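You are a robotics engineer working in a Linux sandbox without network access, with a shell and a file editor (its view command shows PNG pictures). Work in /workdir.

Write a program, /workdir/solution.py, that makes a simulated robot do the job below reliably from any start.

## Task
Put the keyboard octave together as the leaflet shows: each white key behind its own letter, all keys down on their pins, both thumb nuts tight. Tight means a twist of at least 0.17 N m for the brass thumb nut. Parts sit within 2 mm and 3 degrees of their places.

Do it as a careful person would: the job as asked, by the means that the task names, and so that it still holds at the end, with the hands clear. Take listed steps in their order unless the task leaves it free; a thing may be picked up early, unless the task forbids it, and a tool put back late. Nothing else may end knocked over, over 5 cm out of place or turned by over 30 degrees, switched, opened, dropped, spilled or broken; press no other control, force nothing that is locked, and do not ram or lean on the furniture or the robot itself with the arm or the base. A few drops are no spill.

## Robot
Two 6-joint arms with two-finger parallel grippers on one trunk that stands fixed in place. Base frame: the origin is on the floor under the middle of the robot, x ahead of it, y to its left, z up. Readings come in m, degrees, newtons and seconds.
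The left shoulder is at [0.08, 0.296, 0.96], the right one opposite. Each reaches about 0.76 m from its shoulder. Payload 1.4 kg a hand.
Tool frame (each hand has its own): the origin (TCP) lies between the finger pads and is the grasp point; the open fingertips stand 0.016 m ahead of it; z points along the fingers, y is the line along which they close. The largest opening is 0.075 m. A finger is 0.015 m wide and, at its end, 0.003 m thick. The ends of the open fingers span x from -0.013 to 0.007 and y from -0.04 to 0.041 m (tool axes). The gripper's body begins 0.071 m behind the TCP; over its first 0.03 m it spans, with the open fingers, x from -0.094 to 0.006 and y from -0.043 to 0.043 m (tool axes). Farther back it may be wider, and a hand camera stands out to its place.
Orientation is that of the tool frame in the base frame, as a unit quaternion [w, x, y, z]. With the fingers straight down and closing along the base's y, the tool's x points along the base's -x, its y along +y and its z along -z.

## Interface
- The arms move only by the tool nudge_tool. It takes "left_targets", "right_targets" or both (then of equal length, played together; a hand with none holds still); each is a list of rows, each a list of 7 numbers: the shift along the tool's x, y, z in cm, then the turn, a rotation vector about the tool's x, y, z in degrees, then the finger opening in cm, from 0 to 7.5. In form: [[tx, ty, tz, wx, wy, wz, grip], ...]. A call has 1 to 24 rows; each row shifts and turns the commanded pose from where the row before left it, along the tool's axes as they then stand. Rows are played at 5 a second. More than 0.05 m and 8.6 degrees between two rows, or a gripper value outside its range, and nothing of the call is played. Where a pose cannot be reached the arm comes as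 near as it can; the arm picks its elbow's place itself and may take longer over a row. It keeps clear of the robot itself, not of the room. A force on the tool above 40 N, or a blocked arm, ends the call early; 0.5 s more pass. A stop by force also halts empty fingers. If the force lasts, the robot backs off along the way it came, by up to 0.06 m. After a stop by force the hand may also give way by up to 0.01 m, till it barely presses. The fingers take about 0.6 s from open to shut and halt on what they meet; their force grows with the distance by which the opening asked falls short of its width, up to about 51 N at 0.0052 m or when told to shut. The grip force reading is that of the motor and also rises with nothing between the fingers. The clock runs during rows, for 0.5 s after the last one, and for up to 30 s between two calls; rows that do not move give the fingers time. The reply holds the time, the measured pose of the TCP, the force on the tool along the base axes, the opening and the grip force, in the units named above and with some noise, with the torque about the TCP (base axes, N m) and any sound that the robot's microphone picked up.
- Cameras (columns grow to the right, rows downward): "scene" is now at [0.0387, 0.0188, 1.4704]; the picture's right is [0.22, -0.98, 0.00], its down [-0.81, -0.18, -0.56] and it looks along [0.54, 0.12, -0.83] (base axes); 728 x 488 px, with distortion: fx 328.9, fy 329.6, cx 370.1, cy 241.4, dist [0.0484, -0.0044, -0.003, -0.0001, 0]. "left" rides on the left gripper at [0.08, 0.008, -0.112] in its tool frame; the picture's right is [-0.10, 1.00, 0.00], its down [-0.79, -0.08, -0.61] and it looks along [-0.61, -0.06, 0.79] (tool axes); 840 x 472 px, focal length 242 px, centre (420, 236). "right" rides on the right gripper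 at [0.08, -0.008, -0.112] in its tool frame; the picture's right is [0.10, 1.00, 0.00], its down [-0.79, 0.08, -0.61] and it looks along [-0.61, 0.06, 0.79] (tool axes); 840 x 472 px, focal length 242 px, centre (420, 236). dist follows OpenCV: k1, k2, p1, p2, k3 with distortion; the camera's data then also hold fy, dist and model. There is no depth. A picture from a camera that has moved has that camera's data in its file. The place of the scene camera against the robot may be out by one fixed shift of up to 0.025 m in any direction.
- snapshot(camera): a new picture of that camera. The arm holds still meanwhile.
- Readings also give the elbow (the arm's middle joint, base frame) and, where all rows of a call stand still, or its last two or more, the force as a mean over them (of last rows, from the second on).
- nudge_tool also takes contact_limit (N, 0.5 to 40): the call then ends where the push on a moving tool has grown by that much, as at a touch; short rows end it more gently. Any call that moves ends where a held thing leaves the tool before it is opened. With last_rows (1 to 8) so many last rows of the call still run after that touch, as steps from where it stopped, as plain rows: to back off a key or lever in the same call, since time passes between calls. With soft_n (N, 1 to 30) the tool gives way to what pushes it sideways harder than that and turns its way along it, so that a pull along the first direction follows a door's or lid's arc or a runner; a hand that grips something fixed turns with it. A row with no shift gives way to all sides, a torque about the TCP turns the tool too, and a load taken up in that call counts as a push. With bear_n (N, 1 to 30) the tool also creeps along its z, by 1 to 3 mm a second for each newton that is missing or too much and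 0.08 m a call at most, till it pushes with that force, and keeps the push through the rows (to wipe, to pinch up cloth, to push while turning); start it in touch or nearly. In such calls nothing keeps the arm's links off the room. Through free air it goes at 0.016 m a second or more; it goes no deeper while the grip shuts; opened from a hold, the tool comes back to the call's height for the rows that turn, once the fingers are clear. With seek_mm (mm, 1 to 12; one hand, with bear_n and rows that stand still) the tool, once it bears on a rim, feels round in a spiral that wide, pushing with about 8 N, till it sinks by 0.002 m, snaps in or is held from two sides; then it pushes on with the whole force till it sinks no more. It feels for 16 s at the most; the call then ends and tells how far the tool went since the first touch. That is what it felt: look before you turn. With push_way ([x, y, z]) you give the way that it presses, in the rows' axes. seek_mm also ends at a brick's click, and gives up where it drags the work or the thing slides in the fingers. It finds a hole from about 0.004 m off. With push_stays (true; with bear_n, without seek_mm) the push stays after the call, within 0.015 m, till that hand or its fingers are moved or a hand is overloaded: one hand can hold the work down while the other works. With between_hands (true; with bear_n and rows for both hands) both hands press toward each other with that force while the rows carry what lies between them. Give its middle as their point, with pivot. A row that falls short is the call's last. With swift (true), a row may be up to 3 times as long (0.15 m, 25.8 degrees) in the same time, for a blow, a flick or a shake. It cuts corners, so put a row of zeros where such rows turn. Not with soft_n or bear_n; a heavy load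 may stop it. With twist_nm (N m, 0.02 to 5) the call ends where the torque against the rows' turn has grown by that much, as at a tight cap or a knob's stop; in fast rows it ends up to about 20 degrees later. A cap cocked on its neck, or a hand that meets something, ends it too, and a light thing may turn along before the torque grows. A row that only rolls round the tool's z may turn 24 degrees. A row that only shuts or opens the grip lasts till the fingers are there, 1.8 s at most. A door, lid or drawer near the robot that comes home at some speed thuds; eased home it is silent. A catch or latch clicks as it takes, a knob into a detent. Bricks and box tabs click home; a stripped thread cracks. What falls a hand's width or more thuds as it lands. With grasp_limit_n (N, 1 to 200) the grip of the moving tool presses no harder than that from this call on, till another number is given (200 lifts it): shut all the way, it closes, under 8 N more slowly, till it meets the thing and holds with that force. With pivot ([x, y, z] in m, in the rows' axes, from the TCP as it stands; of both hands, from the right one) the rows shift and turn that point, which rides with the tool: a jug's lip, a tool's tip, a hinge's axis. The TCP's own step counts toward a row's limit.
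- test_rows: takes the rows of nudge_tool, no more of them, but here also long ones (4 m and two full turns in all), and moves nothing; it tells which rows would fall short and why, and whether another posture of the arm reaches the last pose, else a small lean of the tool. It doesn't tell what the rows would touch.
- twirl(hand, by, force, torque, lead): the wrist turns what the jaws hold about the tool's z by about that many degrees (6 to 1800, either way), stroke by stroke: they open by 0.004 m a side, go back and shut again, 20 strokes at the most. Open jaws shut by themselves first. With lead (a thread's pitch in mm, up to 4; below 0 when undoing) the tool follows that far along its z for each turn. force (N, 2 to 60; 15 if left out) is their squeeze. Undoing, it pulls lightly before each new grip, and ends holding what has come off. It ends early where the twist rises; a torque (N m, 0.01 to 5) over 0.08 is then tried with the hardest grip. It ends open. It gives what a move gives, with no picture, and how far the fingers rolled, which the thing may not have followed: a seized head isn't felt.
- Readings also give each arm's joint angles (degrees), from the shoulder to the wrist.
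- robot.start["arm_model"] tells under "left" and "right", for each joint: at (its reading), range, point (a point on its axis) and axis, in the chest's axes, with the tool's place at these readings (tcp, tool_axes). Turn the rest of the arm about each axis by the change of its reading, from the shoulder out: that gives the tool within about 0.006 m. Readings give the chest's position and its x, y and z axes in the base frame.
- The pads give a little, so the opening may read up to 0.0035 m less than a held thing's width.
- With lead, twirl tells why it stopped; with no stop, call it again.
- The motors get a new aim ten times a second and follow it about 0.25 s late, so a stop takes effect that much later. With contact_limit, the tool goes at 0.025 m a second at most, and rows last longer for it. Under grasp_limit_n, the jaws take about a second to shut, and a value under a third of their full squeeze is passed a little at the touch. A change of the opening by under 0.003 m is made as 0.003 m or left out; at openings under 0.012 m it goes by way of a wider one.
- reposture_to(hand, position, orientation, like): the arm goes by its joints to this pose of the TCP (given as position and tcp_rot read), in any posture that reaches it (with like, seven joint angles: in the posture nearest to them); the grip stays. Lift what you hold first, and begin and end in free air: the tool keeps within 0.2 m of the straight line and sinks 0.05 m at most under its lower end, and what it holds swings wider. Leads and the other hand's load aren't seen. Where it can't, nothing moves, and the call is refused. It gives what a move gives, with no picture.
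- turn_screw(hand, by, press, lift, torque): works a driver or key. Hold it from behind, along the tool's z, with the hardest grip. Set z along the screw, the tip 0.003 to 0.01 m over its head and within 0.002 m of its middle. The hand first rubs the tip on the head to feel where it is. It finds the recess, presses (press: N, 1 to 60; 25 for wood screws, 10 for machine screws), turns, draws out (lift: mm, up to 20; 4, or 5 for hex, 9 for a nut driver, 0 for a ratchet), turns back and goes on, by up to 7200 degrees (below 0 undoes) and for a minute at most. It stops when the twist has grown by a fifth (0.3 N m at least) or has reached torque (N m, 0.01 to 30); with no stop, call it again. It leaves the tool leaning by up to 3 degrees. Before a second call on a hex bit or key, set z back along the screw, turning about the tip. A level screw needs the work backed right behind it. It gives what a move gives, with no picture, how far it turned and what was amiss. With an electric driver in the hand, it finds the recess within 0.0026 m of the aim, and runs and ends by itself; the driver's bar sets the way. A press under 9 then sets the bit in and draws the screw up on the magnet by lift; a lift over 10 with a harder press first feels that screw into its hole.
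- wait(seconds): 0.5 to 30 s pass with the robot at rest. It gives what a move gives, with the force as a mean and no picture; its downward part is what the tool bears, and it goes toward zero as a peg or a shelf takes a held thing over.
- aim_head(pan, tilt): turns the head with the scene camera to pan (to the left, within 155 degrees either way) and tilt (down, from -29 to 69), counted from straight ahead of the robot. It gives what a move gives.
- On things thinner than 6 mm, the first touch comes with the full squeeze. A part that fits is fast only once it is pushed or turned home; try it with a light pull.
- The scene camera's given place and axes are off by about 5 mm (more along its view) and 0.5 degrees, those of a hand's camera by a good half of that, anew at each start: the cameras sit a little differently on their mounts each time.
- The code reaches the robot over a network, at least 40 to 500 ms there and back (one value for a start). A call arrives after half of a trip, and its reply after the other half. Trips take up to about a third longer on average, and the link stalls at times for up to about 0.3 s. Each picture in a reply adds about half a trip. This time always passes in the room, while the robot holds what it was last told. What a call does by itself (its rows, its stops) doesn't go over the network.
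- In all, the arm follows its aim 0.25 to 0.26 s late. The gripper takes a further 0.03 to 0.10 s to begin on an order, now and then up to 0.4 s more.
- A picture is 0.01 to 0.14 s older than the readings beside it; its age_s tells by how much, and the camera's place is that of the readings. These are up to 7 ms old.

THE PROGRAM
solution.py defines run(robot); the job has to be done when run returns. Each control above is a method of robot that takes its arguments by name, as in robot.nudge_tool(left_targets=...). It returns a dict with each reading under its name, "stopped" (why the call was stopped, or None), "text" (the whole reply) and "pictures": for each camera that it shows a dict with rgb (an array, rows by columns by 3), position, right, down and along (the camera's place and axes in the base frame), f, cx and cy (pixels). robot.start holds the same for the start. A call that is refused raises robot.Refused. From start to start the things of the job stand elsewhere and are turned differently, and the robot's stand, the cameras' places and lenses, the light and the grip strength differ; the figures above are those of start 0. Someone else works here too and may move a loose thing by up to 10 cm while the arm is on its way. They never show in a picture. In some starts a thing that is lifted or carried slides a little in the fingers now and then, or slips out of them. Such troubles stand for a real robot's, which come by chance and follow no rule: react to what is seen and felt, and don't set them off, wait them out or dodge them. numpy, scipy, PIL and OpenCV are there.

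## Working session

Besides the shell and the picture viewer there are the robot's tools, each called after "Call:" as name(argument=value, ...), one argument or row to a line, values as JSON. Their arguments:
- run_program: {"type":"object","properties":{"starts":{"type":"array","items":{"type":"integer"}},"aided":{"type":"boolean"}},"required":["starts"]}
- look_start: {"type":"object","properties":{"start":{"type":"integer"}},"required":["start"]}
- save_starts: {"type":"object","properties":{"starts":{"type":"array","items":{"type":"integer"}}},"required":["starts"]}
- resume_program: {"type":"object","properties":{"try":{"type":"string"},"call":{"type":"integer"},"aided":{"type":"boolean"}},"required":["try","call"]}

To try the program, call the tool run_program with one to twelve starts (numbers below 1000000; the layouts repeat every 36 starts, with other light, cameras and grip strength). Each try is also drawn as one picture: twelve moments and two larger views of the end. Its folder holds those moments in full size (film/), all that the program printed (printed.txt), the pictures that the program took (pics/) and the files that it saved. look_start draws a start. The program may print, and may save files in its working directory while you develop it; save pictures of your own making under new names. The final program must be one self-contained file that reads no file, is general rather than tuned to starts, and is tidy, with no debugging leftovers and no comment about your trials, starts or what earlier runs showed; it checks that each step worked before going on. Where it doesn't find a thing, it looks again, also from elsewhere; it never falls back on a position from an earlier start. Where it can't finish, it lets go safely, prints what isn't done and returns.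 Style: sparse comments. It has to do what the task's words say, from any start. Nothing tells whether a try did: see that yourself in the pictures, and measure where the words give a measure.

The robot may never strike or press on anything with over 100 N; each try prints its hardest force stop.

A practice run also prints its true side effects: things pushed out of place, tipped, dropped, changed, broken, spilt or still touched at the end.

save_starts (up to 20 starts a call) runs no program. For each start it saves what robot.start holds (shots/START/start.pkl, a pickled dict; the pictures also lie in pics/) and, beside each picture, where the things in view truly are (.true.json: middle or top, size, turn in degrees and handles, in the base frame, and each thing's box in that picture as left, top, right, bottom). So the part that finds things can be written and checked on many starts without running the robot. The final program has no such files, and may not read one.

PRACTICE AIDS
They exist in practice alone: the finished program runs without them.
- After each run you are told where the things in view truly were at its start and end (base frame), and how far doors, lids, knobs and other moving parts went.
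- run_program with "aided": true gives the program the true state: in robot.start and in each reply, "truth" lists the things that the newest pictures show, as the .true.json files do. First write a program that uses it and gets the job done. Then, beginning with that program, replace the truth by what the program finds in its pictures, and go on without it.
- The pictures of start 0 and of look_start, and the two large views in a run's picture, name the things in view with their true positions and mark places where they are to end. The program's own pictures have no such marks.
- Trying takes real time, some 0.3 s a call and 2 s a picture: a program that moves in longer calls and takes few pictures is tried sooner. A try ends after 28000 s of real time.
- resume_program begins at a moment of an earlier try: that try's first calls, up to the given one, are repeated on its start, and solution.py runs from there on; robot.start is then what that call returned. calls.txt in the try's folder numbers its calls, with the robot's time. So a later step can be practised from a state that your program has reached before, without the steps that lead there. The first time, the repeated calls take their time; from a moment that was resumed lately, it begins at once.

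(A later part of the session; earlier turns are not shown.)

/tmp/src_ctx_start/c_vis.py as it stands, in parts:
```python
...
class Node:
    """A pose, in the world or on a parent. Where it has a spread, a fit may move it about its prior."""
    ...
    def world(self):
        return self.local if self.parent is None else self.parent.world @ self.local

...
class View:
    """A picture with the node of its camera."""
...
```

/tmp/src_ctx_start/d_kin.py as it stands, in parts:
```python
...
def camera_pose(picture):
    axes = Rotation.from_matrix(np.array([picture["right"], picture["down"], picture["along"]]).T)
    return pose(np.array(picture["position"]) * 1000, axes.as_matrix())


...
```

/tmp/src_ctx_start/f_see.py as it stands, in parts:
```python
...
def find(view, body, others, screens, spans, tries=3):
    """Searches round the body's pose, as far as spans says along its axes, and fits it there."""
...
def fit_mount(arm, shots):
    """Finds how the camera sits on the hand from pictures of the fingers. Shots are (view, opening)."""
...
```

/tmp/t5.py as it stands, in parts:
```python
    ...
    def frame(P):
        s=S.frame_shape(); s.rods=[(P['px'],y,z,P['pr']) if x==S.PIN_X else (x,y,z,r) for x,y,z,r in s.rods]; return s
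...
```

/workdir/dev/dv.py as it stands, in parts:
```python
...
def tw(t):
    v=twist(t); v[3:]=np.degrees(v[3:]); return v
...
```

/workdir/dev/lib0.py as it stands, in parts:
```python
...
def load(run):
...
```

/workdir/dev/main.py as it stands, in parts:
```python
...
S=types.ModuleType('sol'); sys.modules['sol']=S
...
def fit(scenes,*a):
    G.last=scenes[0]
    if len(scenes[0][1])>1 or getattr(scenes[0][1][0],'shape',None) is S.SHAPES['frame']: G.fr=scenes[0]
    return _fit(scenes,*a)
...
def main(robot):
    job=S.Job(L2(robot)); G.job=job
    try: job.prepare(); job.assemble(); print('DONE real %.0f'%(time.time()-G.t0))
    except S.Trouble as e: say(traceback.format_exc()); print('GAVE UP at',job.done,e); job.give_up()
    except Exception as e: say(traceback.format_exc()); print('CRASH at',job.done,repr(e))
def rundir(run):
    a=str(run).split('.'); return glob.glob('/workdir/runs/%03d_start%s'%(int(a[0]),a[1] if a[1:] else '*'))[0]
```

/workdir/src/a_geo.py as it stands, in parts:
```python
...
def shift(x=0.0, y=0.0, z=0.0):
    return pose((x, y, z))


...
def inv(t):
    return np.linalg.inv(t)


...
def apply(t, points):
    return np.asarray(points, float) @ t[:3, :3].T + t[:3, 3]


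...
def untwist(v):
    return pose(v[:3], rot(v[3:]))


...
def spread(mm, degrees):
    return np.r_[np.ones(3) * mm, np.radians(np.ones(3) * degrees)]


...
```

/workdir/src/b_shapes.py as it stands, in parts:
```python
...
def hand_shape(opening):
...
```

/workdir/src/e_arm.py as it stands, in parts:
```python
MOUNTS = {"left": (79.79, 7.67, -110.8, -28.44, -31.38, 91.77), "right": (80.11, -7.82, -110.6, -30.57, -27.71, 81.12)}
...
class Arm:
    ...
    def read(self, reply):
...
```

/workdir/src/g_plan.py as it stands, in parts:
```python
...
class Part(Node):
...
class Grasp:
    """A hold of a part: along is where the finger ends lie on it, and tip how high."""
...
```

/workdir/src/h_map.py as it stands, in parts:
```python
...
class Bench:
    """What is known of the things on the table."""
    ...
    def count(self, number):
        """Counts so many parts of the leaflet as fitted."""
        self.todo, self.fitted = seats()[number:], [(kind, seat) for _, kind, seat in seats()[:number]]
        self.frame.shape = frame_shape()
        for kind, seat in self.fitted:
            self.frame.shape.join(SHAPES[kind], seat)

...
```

View /tmp/a.png

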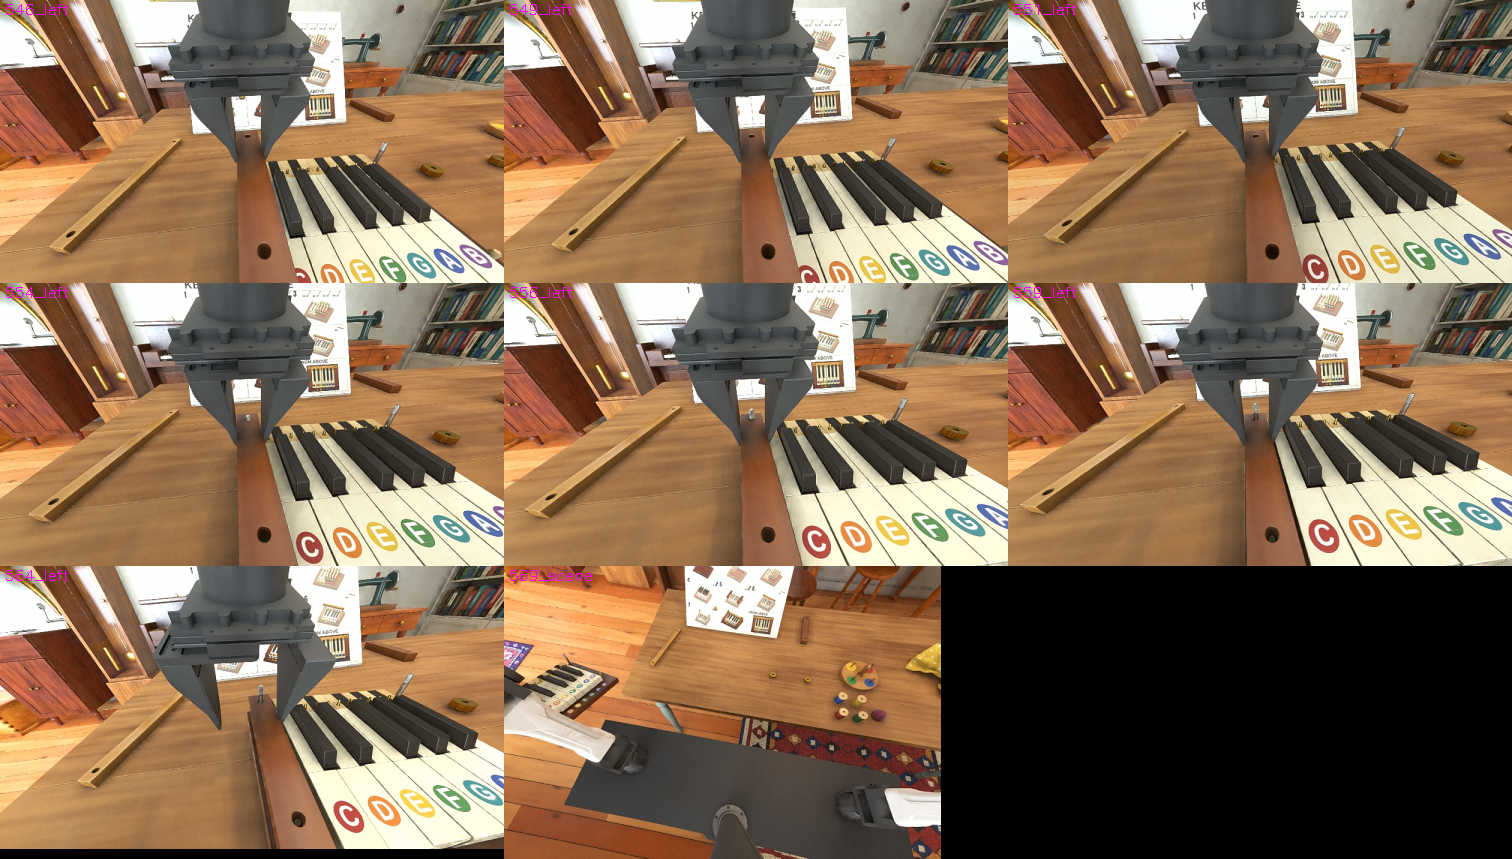

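```bash
cd /workdir; cat > dev/off.py <<'E'
exec(open('/workdir/dev/main.py').read())
import json
def pic(run,name):
    f=rundir(run)+'/pics/'+name; p=json.load(open(f+'.json')); p['rgb']=cv2.imread(f+'.png')[:,:,::-1].copy(); return p
E
cat runs/033_start32/pics/559_left.json | head -c 600; echo
cat > /tmp/t.py <<'E'
exec(open('/workdir/dev/off.py').read())
class A: pass
arm=A(); arm.mount=S.untwist(np.r_[S.MOUNTS['left'][:3],np.radians(S.MOUNTS['left'][3:])])
def V(n): p=pic('33.32','%d_left'%n); return S.View(p,S.Node(S.camera_pose(p)))
S.fit_mount(arm,[(V(559),25.8),(V(564),60),(V(546),25.8)])
b=S.Bench(); b.frame=S.Part('frame',S.shift(455,140,740)); b.count(12)
prev=None
for n in (546,549,551,554,556,559,564):
    v=V(n); tool=S.Node(v.camera.world@S.inv(arm.mount)); v.camera=S.Node(arm.mount,parent=tool)
    hand=S.Node(S.EYE,S.hand_shape(26 if n<560 else 60),tool,margin=1.5)
    ch=S.Part('cheek',S.inv(S.Grasp(-46+.45*20,13,20,26.8).pose),tool)
    if prev is None:
        best=[]
        for tilt in (12,20,28,36):
            c=S.Part('cheek',S.inv(S.Grasp(-46+.45*tilt,13,tilt,26.8).pose),tool); c.sigma=S.IN_HAND
            S.find(v,c,[],[hand],[(20,1.25),(0,0),(8,1.5),(0,0),(8,2),(0,0)]); best.append((c.score,c.local))
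        chl=max(best,key=lambda x:x[0])[1]
        fw=tool.world@chl@S.inv(S.shift(S.STUD_X,S.STUD_Y,S.BOARD+45))
    ch.local=ch.prior=chl; ch.sigma=S.IN_HAND
    if n<560: S.fit([(v,[ch],[hand])],(3,2,1.5)); chl=ch.local
    fr=S.Node(fw,b.frame.shape,sigma=S.spread(10,3))
    S.find(v,fr,[],[hand,S.Node(ch.world,ch.shape,margin=1)],[(10,1.5),(24 if n>560 else 10,1.5),(40 if n>560 else 10,2),(0,0),(3,1.5),(3,1.5)]); fw=fr.world; prev=1
    print(n,'fr %.2f'%fr.score,tw(fw),'cheek %.2f'%ch.score,tw(S.inv(fw@S.shift(S.STUD_X,S.STUD_Y,S.BOARD))@ch.world),'tip in cheek',S.apply(S.inv(ch.local),S.TIP),'tip over board %.1f'%(S.apply(S.inv(fw)@tool.world,S.TIP)[2]-S.BOARD))
E
python /tmp/t.py
```

```text
{"position": [0.3631, 0.227, 0.8684], "right": [0.1077, 0.9937, 0.0309], "down": [0.5022, -0.0812, 0.8609], "along": [0.8581, -0.0771, -0.5077], "f": 242.1, "cx": 420.0, "cy": 236.0, "age_s": 0.079}
546 fr 0.88 [445.21 120.25 735.89   0.32  -1.38  -0.87] cheek 0.99 [-0.07 -0.33 49.95 -0.48  0.01 -0.  ] tip in cheek [-37.14  -0.04  11.61] tip over board 61.6
549 fr 0.87 [445.02 119.61 735.65   0.16  -1.46  -0.94] cheek 0.97 [ 0.4   1.06 43.93  0.17  0.04  0.07] tip in cheek [-37.19  -0.01  11.72] tip over board 55.7
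551 fr 0.87 [444.4  119.14 735.42   0.12  -1.48  -0.95] cheek 1.00 [-0.43  0.89 27.62  0.17  0.25  0.02] tip in cheek [-37.14  -0.02  11.67] tip over board 39.4
554 fr 0.88 [444.15 119.25 735.58   0.05  -1.45  -0.95] cheek 0.96 [-0.71  1.   19.86  0.2   0.21  0.04] tip in cheek [-37.15  -0.03  11.8 ] tip over board 31.8
556 fr 0.90 [444.47 120.23 735.6   -0.02  -1.44  -0.85] cheek 0.94 [-1.53  0.69 12.05  0.26  0.76 -0.13] tip in cheek [-36.38   0.11  10.79] tip over board 23.3
559 fr 0.89 [444.55 120.02 735.75  -0.07  -1.48  -0.76] cheek 0.93 [-0.46  1.13  4.3   0.13 -0.32  0.03] tip in cheek [-37.17   0.03  11.66] tip over board 15.8
564 fr 0.64 [439.02 116.12 740.96   2.31  -1.59   2.33] cheek 0.00 [-2.26 19.5   7.66  0.91  2.79 -2.15] tip in cheek [-37.17   0.03  11.66] tip over board 21.1
```

```bash
cd /workdir; d=runs/033_start30; ls $d/pics | grep png | tail -32 | tr '\n' ' '; tail -230 $d/calls.txt | awk '{printf "%s:%.1f%s ", $1, $2-p, ($4=="snapshot"?"S":""); p=$2}'; echo; grep -h "pick=" -B4 runs/03[01]_start*/trace.txt | grep -A4 "carry cheek" | grep "pick=" | sed 's/.*in hand//' | awk '{gsub(/[][]/,""); printf "%s ",$3}'
```

```text
700_right.png 702_right.png 707_right.png 710_right.png 712_right.png 719_right.png 722_right.png 729_right.png 732_right.png 741_left.png 743_left.png 774_left.png 801_left.png 830_left.png 834_scene.png 836_right.png 838_right.png 843_right.png 845_right.png 855_right.png 857_right.png 860_right.png 864_right.png 867_right.png 871_right.png 876_right.png 879_right.png 891_right.png 905_right.png 932_right.png 953_right.png 957_scene.png 670:1091.1 671:0.2S 672:2.7 673:1.2 674:1.2 675:1.3 676:1.0 677:1.1 678:0.1S 679:2.3 680:2.0 681:0.4S 682:1.5 683:1.8 684:2.3 685:4.5 686:4.5 687:3.3 688:3.1 689:0.1S 690:2.5 691:0.1S 692:1.4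 693:1.2 694:1.4 695:4.7 696:3.5 697:1.9 698:5.1 699:1.2 700:1.3 701:1.0 702:1.5 703:5.3 704:3.5 705:1.9 706:5.1 707:1.4 708:1.3 709:1.0 710:1.4 711:4.3 712:3.5 713:1.8 714:5.2 715:1.3 716:1.5 717:3.5 718:3.5 719:2.3 720:5.1 721:0.1S 722:1.6 723:1.4 724:3.9 725:3.5 726:1.9 727:5.1 728:1.3 729:1.5 730:5.1 731:3.4 732:1.9 733:5.1 734:1.2 735:1.5 736:4.6 737:3.5 738:1.9 739:5.1 740:1.2 741:1.3 742:1.4 743:4.3 744:3.5 745:1.8 746:5.1 747:0.1S 748:1.6 749:1.3 750:1.5 751:4.7 752:3.4 753:2.4 754:5.0 755:1.3 756:1.1 757:1.0 758:1.5 759:4.8 760:3.5 761:1.8 762:5.1 763:1.1 764:1.1 765:1.2 766:1.7 767:1.4 768:0.8 769:1.5 770:1.5 771:1.5 772:1.4 773:1.1 774:2.3 775:0.1S 776:2.4 777:3.9 778:3.9 779:0.1S 780:6.7 781:0.1S 782:1.9 783:0.3S 784:2.6 785:1.1 786:1.4 787:2.1 788:0.1S 789:4.1 790:0.1S 791:3.2 792:1.3 793:1.2 794:1.1 795:1.0 796:1.1 797:1.0 798:1.1 799:1.1 800:0.1S 801:1.6 802:0.2S 803:1.5 804:1.3 805:0.1S 806:1.5 807:1.2 808:1.0 809:0.2S 810:2.3 811:2.1 812:0.1S 813:4.6 814:4.1 815:4.0 816:0.1S 817:1.6 818:1.4 819:2.3 820:4.1 821:0.1S 822:3.7 823:0.1S 824:2.5 825:6.2 826:1.9 827:3.6 828:1.3 829:1.2 830:1.1 831:1.4 832:5.3 833:1.5 834:3.7 835:0.1S 836:2.0 837:1.3 838:1.4 839:4.9 840:1.5 841:3.7 842:1.2 843:1.3 844:1.0 845:1.5 846:5.0 847:1.4 848:3.7 849:0.2S 850:1.7 851:1.3 852:1.0 853:1.5 854:5.7 855:1.4 856:3.7 857:1.3 858:1.0 859:1.4 860:5.3 861:1.5 862:3.7 863:1.2 864:1.1 865:1.0 866:1.5 867:6.0 868:1.5 869:3.7 870:1.3 871:1.4 872:7.9 873:1.5 874:3.7 875:0.1S 876:1.7 877:1.5 878:7.3 879:1.4 880:3.8 881:1.2 882:1.1 883:1.5 884:6.8 885:1.9 886:3.7 887:1.3 888:1.4 889:6.0 890:0.9 891:1.5 892:1.4 893:1.1 894:1.4 895:0.1S 896:2.5 897:3.6 898:3.5 899:0.3S 
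-0.67 -0.27 0.13 9.72 -0.76 -1.08 -0.35 0.04 -0.01 1.42 1.11 0.24 -1.34 -0.94 0.87 1.77 0.43 0.44 -0.69 0.26 -0.75 0.99 -0.12 -0.27 -0.79 -0.36 1.56 3.12 1.67 0.55 -0.25 -0.37 0.14 0.93 -3.4 1.15 -0.12 -0.32 -0.8 -2.23 -0.55 0.28 -0.6 
```

View /workdir/runs/033_start30/film.png

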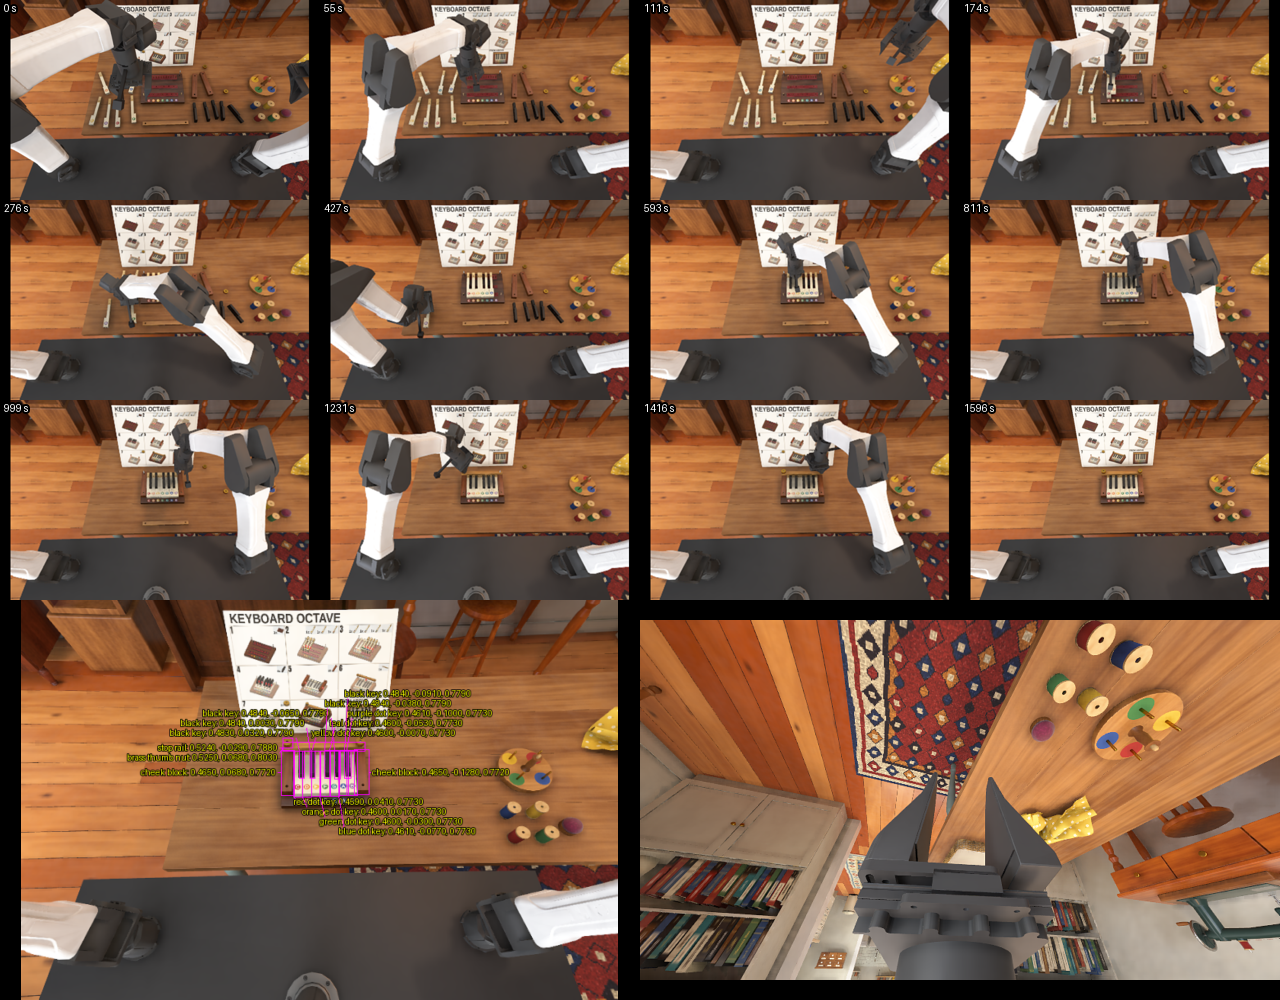

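```bash
cd /workdir && wc -l src/*.py && cat src/j_job.py | sed -n 1,520p
```

```text
   174 src/a_geo.py
   178 src/b_shapes.py
   266 src/c_vis.py
    92 src/d_kin.py
   263 src/e_arm.py
   110 src/f_see.py
   296 src/g_plan.py
   298 src/h_map.py
   741 src/j_job.py
  2418 total


# ---------------------------------------------------------------- the job

TIP = np.array([6.0, 0.0, 17.0])
PARKED = np.array([-78.0, 6.0, 92.0, 70.0, 90.0, 0.0])
OUTLOOKS = [(-30, 0, 150, 0, 15, 75), (-50, 40, 130, -25, 25, 30), (-60, -40, 130, 25, 5, 75), (-20, 20, 125, -10, 35, 14),
            (-70, 0, 170, 40, 10, 50), (-50, 0, 130, -40, 10, 75)]
IN_HAND = np.r_[2.0, 0.5, 2.0, np.radians([0.5, 2.0, 0.5])]
DETOURS = [(0, 0), (0, 0), (-0.9, 0), (0.9, 0), (0, 0.8), (0, -0.8), (-1.8, 0), (1.8, 0), (-1, 1), (1, -1), (-1, -1), (1, 1)]
ON_STUDS = ("cheek", "rail", "nut")
RASTER = np.c_[np.interp(range(44), [0, 5, 36, 43], [0, 1, -1, 0]), np.r_[np.resize([1, 1, 1, -1, -1, -1], 42), 0, 0]]
STROKE_PACE = np.array([2.0, 2.5, 4.0, 7.0, 9.0, 16.0])
NUT_GAP, THREAD, TWIST = 40.0, 1.0, 0.32
NEAREST = 450.0  # x to which the frame is drawn
STUD_OFFSET = 0.65  # mm by which a stud lies nearer and farther out than it seems when only the keys beside it show


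class Mislaid(Trouble):
    """A thing is not where it was thought to be."""


class Absent(Mislaid):
    """A part that was fitted doesn't show on its seat."""


def flat(t):
    """The nearest pose that lies level on the table."""
    return shift(*t[:2, 3], TABLE) @ turn(z=heading(t))


def fitting(kind):
    """The part's first hole, a point at its other end, the heights at which these meet something,
    and the height at which the fingers let go."""
    if kind == "cheek":
        return (0, 0, 0), (DOWEL_X - STUD_X, 0, 0), STUD_TOP - BOARD, 18.5, 8.0
    if kind == "rail":
        return (-STUD_Y, 0, 0), (STUD_Y, 0, 0), STUD_TOP - CHEEK_TOP, STUD_TOP - CHEEK_TOP, 3.0
    if kind == "nut":
        return (0, 0, 0), (0, 0, 0), STUD_TOP - RAIL_TOP, 0.0, 0.0
    return (0, 0, 0), (-75 if kind == "black" else -120, 0, 0), PIN_TOP - FELT, 16.0, 6.8 if kind == "F" else 0.5


class Hand(Arm):
    """An arm at work on the bench."""

    def __init__(self, robot, name, bench):
        super().__init__(robot, name)
        self.bench, self.parked, self.frame_fix = bench, False, EYE
        self.target = self.held = self.grasp = self.origin = None

    def points(self):
        out = hand_points(self, max(self.opening, self.grip))
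        return out if self.held is None else np.vstack([out, apply(self.held.local, hull_points(self.held.kind))])

    def travel(self, goal):
        """Goes to a pose or to joint readings, raised by the shoulder as far as it takes to clear everything."""
        end = goal if goal.ndim == 1 else self.joints(goal, 1.0)
        if end is None:
            raise Trouble(f"the {self.name} arm can't reach its goal")
        relief, points, lift = self.bench.relief(), self.points(), np.zeros(6)
        way = np.linspace(self.q, end, 30)
        while lift[1] > -24 and relief.room(np.array([self.model(q + lift) for q in way]), points, 2).min() < 10:
            lift[1] -= 1.5
        self.parked, self.load = False, np.zeros(6)
        self.swing(*([way[0] + lift, end + lift, end] if lift.any() else [end]))
        self.check_hold()

    def park(self):
        if not self.parked:
            self.swing(self.q - [0, np.clip((980 - self.pose[2, 3]) / 8, 0, 22), 0, 0, 0, 0], PARKED)
            self.parked = True

    def widest(self, goal, openings):
        """The first of these openings at which the hand has room at a pose."""
        relief = self.bench.relief(self.target)
        return next((o for o in openings if relief.room(goal[None], hand_points(self, o + 3))[0] > 0), openings[-1])

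    def calibrate(self):
        """Learns the errors of the arm and its camera from pictures of the fingers and the bare frame."""
        frame, shots, sights, agreeing = self.bench.frame, [], [], 0
        centre = frame.world[:3, 3]
        bearing = np.degrees(np.arctan2(*(centre - self.chain.points[0])[1::-1]))
        for x, y, z, yaw, tilt, opening in OUTLOOKS:
            goals = (shift(*centre) @ turn(z=0.6 * bearing) @ shift(x - back, y, z) @ grip_axes(yaw, tilt) for back in range(0, 300, 20))
            end = next((q for q in map(self.joints, goals) if q is not None), None)
            if end is not None:
                self.grip, self.parked = opening, False
                self.swing(end)
                shots.append((*self.look((20, 4)), self.q, self.opening))
        if len(shots) < 4:
            raise Trouble("the frame is out of reach")
        fit_mount(self, [(shot[0], shot[4]) for shot in shots])
        for view, tool, hand, q, _ in shots:
            tool.local = tool.prior = self.model(q)
            find_hand(view, tool, frame, [hand], (17, 3.2) if len(sights) < 2 else (5, 1.2))
            fit([(view, [frame], [hand])], (2, 1.5, 1.5))
            if frame.score > 0.7:
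                sights.append((q, tool))
                agreeing = fit_arm(self, sights)
        self.park()
        if agreeing < 4:
            raise Mislaid(f"the {self.name} camera doesn't make out the frame")

    def locate(self, part, reach):
        """Looks at a part on the table and ties the arm's model to it. It is False if the part lies in another way."""
        view, tool, hand = self.look()
        tool.sigma, expected = None, part.middle
        seen, as_thought = recognise(view, part, reach, [hand, self.bench.frame])
        if seen.score < (0.75 if seen.kind in TIPPED else 0.6) or seen.seen < 12:
            self.bench.doubts.append(expected)
            raise Mislaid(f"the {describe(part.kind)} is not where it was")
        error = shift(*expected - seen.middle)
        self.fix, part.local, part.kind, part.shape = error @ self.fix, error @ seen.local, seen.kind, seen.shape
        if part.kind in TIPPED:
            self.bench.fallen.add(base(part.kind))
        if part.kind in LETTERS and view.shows(apply(seen.world, [(DOT_X, 0, 17)]), [hand])[0]:
            misses = hue_misses(view, seen, LETTERS)
            if misses[LETTERS.index(part.kind)] > misses.min() + 10:
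                raise Mislaid(f"the {describe(part.kind)} has another key's dot")
        return as_thought

    def pick(self, part, grasp):
        """Takes a part from the table. It is False if the part turns out to lie in another way."""
        goal, self.fix, self.target = part.world @ grasp.pose, EYE, part
        self.grip = self.widest(shift(z=35) @ goal, [60, 45, grasp.width + 12])
        self.travel(shift(z=40) @ goal)
        if not self.locate(part, 15):
            return False
        self.grip = self.widest(part.world @ grasp.pose, grasp.width + np.array([20, 15, 10]))
        self.move(shift(z=max(16, 32 - grasp.tip)) @ part.world @ grasp.pose, pace=15)
        self.locate(part, 4)
        goal = part.world @ grasp.pose
        self.move(shift(z=12) @ goal, goal, pace=8)
        self.settle(goal, TIP, (2, 1.5, 0.9, 1.5, 1.5, 1.5), tries=6)
        self.squeeze(0)
        x, _, z = (inv(self.pose @ inv(grasp.pose)) @ part.world)[:3, 3]
        self.bench.loose.remove(part)
        self.held, self.grasp = Part(part.kind, inv(grasp.pose) @ shift(x, 0, z)), grasp
        self.origin = part.world, self.fix
        self.check_hold()
        self.rise(30)
        self.held.merit = 1.0
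        self.find_held(*self.look())
        if abs((grasp.pose @ self.held.local)[2, 3]) > 5.5:
            raise Mislaid(f"the {describe(part.kind)} sits badly in the fingers")
        return True

    def grips(self):
        return abs(self.opening + 1 - self.grasp.width) < 3

    def lose(self):
        """Notes that the held part has left the fingers, and may lie on any face."""
        self.bench.fallen.add(base(self.held.kind))
        self.held = None

    def check_hold(self):
        if self.held is not None and not self.grips():
            name = describe(self.held.kind)
            self.lose()
            raise Mislaid(f"the {name} is not between the fingers")

    def find_held(self, view, tool, hand, least=0.45):
        """Finds how the part lies in the fingers, and searches if it has slid.

        A black key merges with the dark slot under it, so its first sighting stands till its front has plainly moved."""
        self.check_hold()
        held, sigma, found, screens = self.held, tool.sigma, [], [hand, self.bench.frame]
        dark, firm = held.kind == "black", 0.01 if held.parent else np.array([0.35, 1, 0.35, 1, 0.4, 1])
        held.parent, tool.sigma, front = tool, None, [(-76.5, 0, 0), (-71.5, 0, 27.8)]
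        x, _, z, _, pitch, _ = twist(self.grasp.pose @ held.local)
        start, before = inv(self.grasp.pose) @ untwist(np.array([x, 0, z, 0, pitch, 0])), view.pixels(apply(held.world, front))
        for reach, handicap in ((0, 0), (6, 0.035), (22, 0.08)):
            held.local, held.sigma = (held.local, IN_HAND * firm) if dark and not reach else (start, IN_HAND)
            held.prior = held.local
            if reach:
                find(view, held, [], screens, [(reach, 1.25), (0, 0), (0.6 * reach, 1.5), (0, 0), (reach, 2), (0, 0)])
                moved = np.abs(view.pixels(apply(held.world, front)) - before)[:, 1].min() > 2.5
                handicap += dark * (0.06 if moved else 0.4)
            else:
                fit([(view, [held], screens)], (3, 2, 1.5))
            found.append((held.score - handicap, held.local))
            if reach and max(score for score, _ in found) > 0.85 * held.merit:
                break
        held.score, held.local = max(found, key=lambda item: item[0])
        held.merit, tool.sigma = max(held.score, 0.9 * held.merit), sigma
        if held.score < least - 0.1 * dark:
            raise Trouble(f"the {describe(held.kind)} can't be made out in the fingers")

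    def let_go(self):
        self.held = None
        self.relax()
        self.squeeze(self.grasp.width + 5)
        self.rise(36, 10)

    def touch_down(self, place, push):
        """Lowers the held part to a pose on the table, aiming deeper by push. It tells the pose that it has then."""
        self.travel(shift(z=35) @ place @ inv(self.held.local))
        self.find_held(*self.look(), least=0.0)
        goal, middle = place @ inv(self.held.local), apply(self.held.local, middle_of(self.held.kind))
        self.move(shift(z=12) @ goal, pace=10)
        self.settle(shift(z=12) @ goal, middle, (2, 2, 3, 1, 1, 1), tries=5)
        self.move(shift(z=-push) @ goal, pace=5, learn=False)
        return self.pose @ self.held.local

    def set_down(self, place, anyhow=False):
        kind, lying = self.held.kind, self.touch_down(place, 4)
        if apply(lying, middle_of(kind))[2] > TABLE + 7.5 and not anyhow:
            self.bench.ground = self.bench.ground & ~footprint(Part(kind, place))
            raise Mislaid(f"something lies where the {describe(kind)} was to go")
        self.bench.loose.append(Part(kind, flat(lying)))
        self.let_go()

    def turn_over(self, place):
        """Leans a tipped part on its next face, and draws the lower finger out from under it."""
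        kind, lying = self.held.kind, self.touch_down(place, 9)
        self.bench.loose.append(Part(righted(kind), flat(lying @ inv(leaning(kind)))))
        tool = self.pose
        self.lose()
        self.squeeze(self.grasp.width + 5)
        self.move(shift(*unit(tool[:3, 2] * [1, 1, 0]) * -20 * abs(tool[2, 1])) @ tool, pace=4, learn=False)
        self.rise(45, 10)

    def withdraw(self):
        """Lays what is held where it came from, and takes the open fingers clear."""
        if self.held is not None and self.grips():
            self.rise(np.clip(TABLE + 85 - (self.pose @ self.held.local)[2, 3], 1, 70), 8)
            place, self.fix = self.origin
            self.set_down(place, True)
        elif not self.parked:
            if self.held is not None:
                self.lose()
            self.squeeze(max(self.grip, self.opening + 6))
            self.rise(40)

    def drag(self, part, first, last):
        """Draws a part nearer with the shut fingers on its top."""
        self.grip, self.fix, self.target = 50, EYE, part
        spot = apply(inv(part.world) @ first, TIP)
        self.travel(shift(z=30) @ first)
        if not self.locate(part, 15):
            return
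        first = shift(*apply(part.world, spot) - apply(first, TIP)) @ first
        self.squeeze(0)
        self.move(shift(z=6) @ first, pace=10)
        self.settle(shift(z=6) @ first, TIP, (2, 2, 2, 3, 3, 3), tries=5)
        self.move(shift(z=-8) @ first, pace=6, learn=False)
        self.follow([self.joints(shift(z=-8) @ between(first, last, s), 0.0) for s in paces(first, last, 10, True)], learn=False)
        self.rise(35)

    def sight(self, wide=False, screens=()):
        """Looks at the frame and what is held, and ties the arm's model to the frame."""
        view, tool, hand = self.look((4.0, 0.8) if wide else (2.0, 0.4))
        frame, guess, found = self.bench.frame, tool.local, []
        screens = [hand, *screens] + ([] if self.held is None else [Node(self.held.local, self.held.shape, tool, margin=1.0)])
        for reach in (0, 7.5, 15)[wide:]:
            seen = Node(frame.world, frame.shape, sigma=np.r_[3, 3, 3, np.radians([0.5, 0.5, 1])])
            tool.local, tool.sigma, sigma = guess, None, tool.sigma
            if reach:
                find(view, seen, [], screens, [(reach, 1.25), (reach, 1.25), (4, 2), (0, 0), (0, 0), (reach / 6, 1.2)])
            tool.local = tool.prior = frame.world @ inv(seen.world) @ guess
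            tool.sigma, bodies = sigma, self.bench.bodies()
            fit([(view, bodies, screens)], (4, 2.5, 1.5, 1.5))
            found.append((np.average([b.score for b in bodies], weights=[b.seen + 0.01 for b in bodies]), tool.local))
            if found[-1][0] > (0.78 if reach else 0.87):
                break
        frame.score, tool.local = max(found, key=lambda item: item[0])
        if frame.score < 0.6:
            raise Mislaid("the frame is not where it was")
        self.frame_fix = self.fix = tool.local @ inv(self.pose) @ self.fix
        if self.held is not None:
            self.find_held(view, tool, hand)
        return view, hand

    def align(self, place, point, scale, glide=False, rounds=5):
        """Brings a point of the held part to where it is when the part has this pose."""
        for _ in range(rounds):
            goal, at = place @ inv(self.held.local), apply(self.held.local, point)
            if np.abs(self.miss(goal, at, scale, glide)[0]).max() < 1.3:
                return
            if np.abs(self.miss(goal, at, (3, 3, 4, 2.5, 2.5, 2.5))[0]).max() > 1:
                self.move(goal, pace=6, learn=False)
            self.settle(goal, at, scale, glide, 2 * rounds)
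            self.sight()

    def spot(self, point, seat):
        """How far a point of the held part is from its place."""
        return apply(inv(seat) @ self.pose @ self.held.local, point) - point

    def outward(self, place):
        return unit((place[:3, 3] - self.chain.points[0]) * [1, 1, 0])

    def work_down(self, place, hole, end=None):
        """Lowers the held part to a pose, and rubs it about under a light push while one of its holes catches."""
        rub, bias, point, outward = [], np.zeros(3), apply(place, hole), self.outward(place @ shift(*hole))
        for size in (-4, 5, -6, -6, 0):
            goal = shift(*bias) @ place @ inv(self.held.local)
            self.follow(self.path([goal], 2.5) + self.reachable([move @ goal for move in rub]), learn=False)
            self.sight()
            spot = self.spot(hole, place)
            if spot[2] > 2.8:
                bias = np.clip(bias - place[:3, :2] @ np.clip(1.5 * spot[:2], -2, 2), -4, 4) * [1, 1, 0]
                rub = [shift(*size * slow * outward + 3.2 * fast * np.cross(UP, outward)) for slow, fast in RASTER]
            elif end is not None and self.spot(end, place)[2] > 2.8:
                bias *= 0.5
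                rub = [shift(*size / 2 * slow * place[:3, 0]) @ about(point, turn(z=1.3 * fast)) for slow, fast in RASTER]
            else:
                return True
        return False

    def thread(self, seat):
        """Gets the held part's first hole over its pin."""
        kind = self.held.kind
        hole, _, meets, _, _ = fitting(kind)
        lean, depth = about(hole, turn(y=-3.0 * (kind == "rail"))), 8.5 if kind == "nut" else 5.0
        self.fix = self.frame_fix
        self.travel(seat @ shift(z=meets + 14) @ lean @ inv(self.held.local))
        self.sight(wide=True)
        for x, y in DETOURS:
            arc, touch = self.arc(apply(self.held.local, hole)), seat @ shift(x, y, meets) @ lean
            self.align(shift(*arc * 3 / arc[2]) @ touch, hole, (0.5, 0.42, 1.2, 1.2, 1.2, 0.7), True)
            self.dip(apply(self.held.local, hole), seat[2, 3] + meets - 3)
            if kind in ON_STUDS:
                self.work_down(shift(z=-depth) @ touch, hole)
            else:
                if self.spot(hole, seat)[2] < meets - 0.8:
                    self.lower(shift(z=-depth) @ touch @ inv(self.held.local), apply(self.held.local, hole), 1.5, 6)
                self.sight()
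            spot = self.spot(hole, seat)
            if spot[2] < meets - depth + (2.8 if kind == "nut" else 2.5) and np.abs(spot[:2]).max() < 4:
                return
            self.move(shift(z=4.5) @ touch @ inv(self.held.local), pace=5, learn=False)
            self.sight()
        raise Trouble(f"the {describe(kind)} doesn't go onto its pin")

    def pass_ledge(self, seat, detour, hole, end=None):
        """Works the held part past the shoulders of its studs. A part that has caught is first lifted and aimed anew."""
        ledge, aimed = SHANK_TOP - (inv(self.bench.frame.world) @ seat)[2, 3], detour @ seat
        if max(self.spot(point, seat)[2] for point in (hole, end or hole)) < ledge - 3.2:
            return True
        if detour[:2, 3].any():
            self.move(aimed @ shift(z=ledge + 3) @ inv(self.held.local), pace=5, learn=False)
            self.sight()
            self.align(aimed @ shift(z=ledge + 3), hole, (0.7, 0.5, 1.5, 1.0, 1.0, 0.5), rounds=2)
        return self.work_down(aimed @ shift(z=ledge - 6), hole, end)

    def seat(self, seat):
        """Turns the threaded part about its pin till it is in line, and lowers it."""
        kind = self.held.kind
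        hole, end, _, meets, rest = fitting(kind)
        length = end[0] - hole[0]
        lean = shift(z=-8) @ about(hole, turn(y=-2.4)) if kind == "rail" else EYE
        for side, inward in ((0, 0), (0, 1), (0.7, 2), (-0.7, -0.5), (1.4, 1.5), (-1.4, 0.5)):
            nearer = shift(*-inward * self.outward(seat))
            if kind == "cheek" and not self.pass_ledge(seat, nearer, hole):
                continue
            x, y, _ = np.clip(self.spot(hole, seat), -1.2, 1.2) * (kind != "rail")
            lined = seat @ shift(x, y) @ about(hole, turn(z=np.degrees((side - y) / length)))
            if self.spot(end, seat)[2] > meets - 2.5 or kind not in ON_STUDS:
                self.align(lined @ shift(z=meets + 2.5) @ lean, hole, (1.6, 1.0, 1.5, 1.3, 1.0, np.degrees(0.5 / abs(length))), rounds=3)
            if kind in ON_STUDS and self.spot(end, seat)[2] > meets - 4 and not self.work_down(lined @ shift(z=meets - 6), hole, end):
                continue
            if kind == "rail" and not self.pass_ledge(lined, nearer, hole, end):
                continue
            self.lower(lined @ shift(z=rest) @ inv(self.held.local), apply(self.held.local, hole))
            self.sight()
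            if max(self.spot(hole, seat)[2], self.spot(end, seat)[2]) < {"cheek": 14.0, "F": 9.8}.get(kind, 7.5):
                return
        raise Trouble(f"the {describe(kind)} doesn't go down")

    def insert(self, seat):
        kind = self.held.kind
        side = np.sign((inv(self.bench.frame.world) @ seat)[1, 3])
        aimed = seat @ shift(-STUD_OFFSET, STUD_OFFSET * side) if kind == "cheek" else seat
        self.thread(aimed)
        if kind != "nut":
            self.seat(aimed)

    def inspect(self, kind, seat, wide=False):
        """The pose of the part fitted last against its seat."""
        part, seated, others = Part(kind, seat), Part(kind, seat), self.bench.bodies()[:-1]
        part.sigma, seated.sigma = np.r_[1, 1, 4, np.radians([1, 3, 1])], 2 * PLAY
        view, hand = self.sight(wide, [Node(seat, part.shape, margin=3.0)])
        fit([(view, [seated], others + [hand])], (2, 1.5))
        find(view, part, others, [hand], [(0, 0), (0, 0), (10, 1), (0, 0), (5, 1), (0, 0)])
        if seated.score > part.score - {"nut": 0.0, "black": 0.16}.get(kind, 0.1):
            part = seated
        lying = inv(seat) @ part.world
        if part.score < 0.5 or lying[2, 3] < -4:
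            raise Absent(f"the {describe(kind)} is not on its seat")
        return lying

    def press(self, point):
        """Pushes down on a point with the shut fingers."""
        yaw = heading(self.bench.frame.world)
        ways = [(aside, tilt) for aside in (0, -20, 20, -40, 40) for tilt in range(12, 50, 6)]
        goals = np.array([finger_pose(*point, yaw + aside, tilt) for aside, tilt in ways])
        goal = goals[np.argmin(strain(self, goals, 0) + [abs(aside) / 60 + tilt / 40 for aside, tilt in ways])]
        self.travel(shift(z=30) @ goal)
        self.sight(wide=True)
        self.squeeze(0)
        self.move(shift(z=16) @ goal, pace=12)
        self.settle(shift(z=16) @ goal, TIP, (2, 1, 2, 3, 3, 3), tries=6)
        self.move(shift(z=-16) @ goal, pace=5, learn=False)
        self.move(shift(z=36) @ goal, pace=12)

    def confirm(self, kind, seat):
        """Makes sure that the part fitted last is down, and presses it if it isn't."""
        hole, end = fitting(kind)[:2]
        self.grip, self.fix, wide = 60, self.frame_fix, self.parked
        if wide:
            self.travel(shift(z=np.random.default_rng().uniform(25, 40)) @ seat @ self.grasp.pose)
        for attempt in range(4):
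            self.squeeze(60)
            heights = apply(self.inspect(kind, seat, wide), [hole, end])[:, 2]
            if heights.max() < (2.0 if kind in ON_STUDS else 1.5) + 0.5 * attempt:
                return
            spot = np.add(hole, np.subtract(end, hole) * (0.3 if heights[0] > heights[1] else 0.6))
            self.press(apply(seat, (*spot[:2], np.vstack(SHAPES[kind].corners)[:, 2].max())))
        raise Trouble(f"the {describe(kind)} stays up")

    def span(self, seat, grasp, relief):
        """The widest range of turns about a stud that the hand can make with this grasp, from its counterclockwise end."""
        turns = np.arange(110, -111, -5)
        tools = np.array([seat @ turn(z=a) @ grasp.pose for a in turns])
        free = np.minimum(self.slack(tools), self.slack(shift(z=30) @ tools)) > 6
        free &= relief.room(shift(z=8) @ tools, hand_points(self, NUT_GAP)) > 0
        runs = np.split(turns, np.nonzero(np.diff(free))[0] + 1)[int(not free[0])::2]
        return max(runs, key=len, default=turns[:1])

    def stroke(self, place, first, last, haste, **options):
        """Turns the hand about the upright axis of a place, as fast as the joints keep to it."""
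        turns = np.linspace(first, last, int(abs(last - first) / 4) + 2)
        path = np.array(self.reachable([place @ turn(z=a) @ self.grasp.pose for a in turns]))
        rows = np.r_[0, np.cumsum(np.abs(np.diff(path, axis=0) / STROKE_PACE).max(1)) / haste]
        count = int(rows[-1]) + 2
        marks = np.r_[0.4, np.arange(1.0, count), count - np.array([0.45, 0.12, 0])] / count * rows[-1]
        self.follow(np.array([np.interp(marks, rows, q) for q in path.T]).T, False, swift=True, **options)

    def twist_at(self, place):
        """The clockwise twist about the upright axis of a place, with the friction of the joints."""
        return self.moment[2] + np.cross((self.pose - place)[:3, 3] / 1000, self.force)[2]

    def wrench(self, place, last, idle):
        """Turns the held nut on in small steps, and tells how much twist it has taken beyond the idle one."""
        now, felt = heading(inv(place) @ self.pose @ inv(self.grasp.pose)), [0.0, 0.0]
        for angle in np.arange(now - 2.5, max(last, now - 45), -2.5):
            q, onward = self.reachable([place @ turn(z=a) @ self.grasp.pose for a in (angle, angle - 1)])
            self.play([self.lead(q, np.sign(onward - q))] * 4)
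            felt = sorted(felt + [(self.twist_at(place) - idle) * self.grips()])
            if felt[-2] > TWIST:
                break
        self.relax()
        return felt[-2]

    def tighten(self, seat, grasp, first, last):
        """Turns a nut down stroke by stroke, till it lies on the rail and takes the twist."""
        self.grasp, self.grip, self.fix, idle = grasp, NUT_GAP, self.frame_fix, [0.1]
        self.travel(seat @ shift(z=28) @ turn(z=first) @ grasp.pose)
        height = self.inspect("nut", seat, True)[2, 3]
        self.move(seat @ shift(z=height + 2) @ turn(z=first) @ grasp.pose, pace=10)
        astray = False
        for count in range(int(9 * 360 / (first - last))):
            if count % 4 == 0 or astray:
                height = self.inspect("nut", seat)[2, 3]
            place = seat @ shift(z=max(height - 0.5, 0))
            self.settle(place @ turn(z=first) @ grasp.pose, TIP, (1.8, 1.8, 1.5, 2, 2, 6), tries=3)
            self.squeeze(0)
            if not self.grips():
                raise Mislaid("the thumb nut is not between the fingers")
            try:
                self.stroke(place, first, last, 1.0 if height > 1.2 else 0.75, twist_nm=0.25)
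                idle.append(self.twist_at(place))
            except Stopped:
                if self.wrench(place, last, np.median(idle)) > 0.75 * TWIST:
                    break
            reached = inv(place) @ self.pose @ inv(grasp.pose)
            astray = np.linalg.norm(reached[:2, 3]) > 2.5
            height = max(height - (first - last) / 360 * THREAD, 0)
            self.squeeze(NUT_GAP)
            self.stroke(seat @ shift(z=height + 1), heading(reached), first, 1.4)
        else:
            raise Trouble("the thumb nut doesn't get tight")
        self.squeeze(NUT_GAP)
        height = self.inspect("nut", seat)[2, 3]
        self.rise(36)
        if height > 2:
            raise Trouble("the thumb nut jams before it is down")

    def pull_frame(self, goal):
        """Slides the bare frame to a pose, holding it by two of its front pins."""
        frame, self.fix = self.bench.frame, self.frame_fix
        grasp = self.grasp = pinch(self, [frame.world, goal])[1]
        self.grip = 62
        self.travel(shift(z=45) @ frame.world @ grasp.pose)
        self.sight(wide=True)
        self.move(shift(z=14) @ frame.world @ grasp.pose, pace=10)
        self.sight()
        self.move(frame.world @ grasp.pose, pace=6)
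        self.settle(frame.world @ grasp.pose, TIP, (1.5, 1.5, 0.8, 2, 2, 1.5))
        self.squeeze(0)
        if self.grips():
            self.haul(goal @ inv(frame.world) @ self.pose)
        self.squeeze(62)
        self.rise(45)


def pinch(arm, places):
    """The cost and the grasp with which an arm holds the frame best at all these places."""
    grasps = [Grasp(-48.5, FELT + 1.8, tilt, 50.6) for tilt in range(8, 50, 4)]
    return min(((strain(arm, np.array(places) @ g.pose, g.width).max() + g.cost, g) for g in grasps), key=lambda item: item[0])


def describe(kind):
    names = {"black": "black key", "cheek": "cheek block", "rail": "stop rail", "nut": "thumb nut"}
    return names.get(base(kind), f"key {base(kind)}")


class Job:
    def __init__(self, robot):
```

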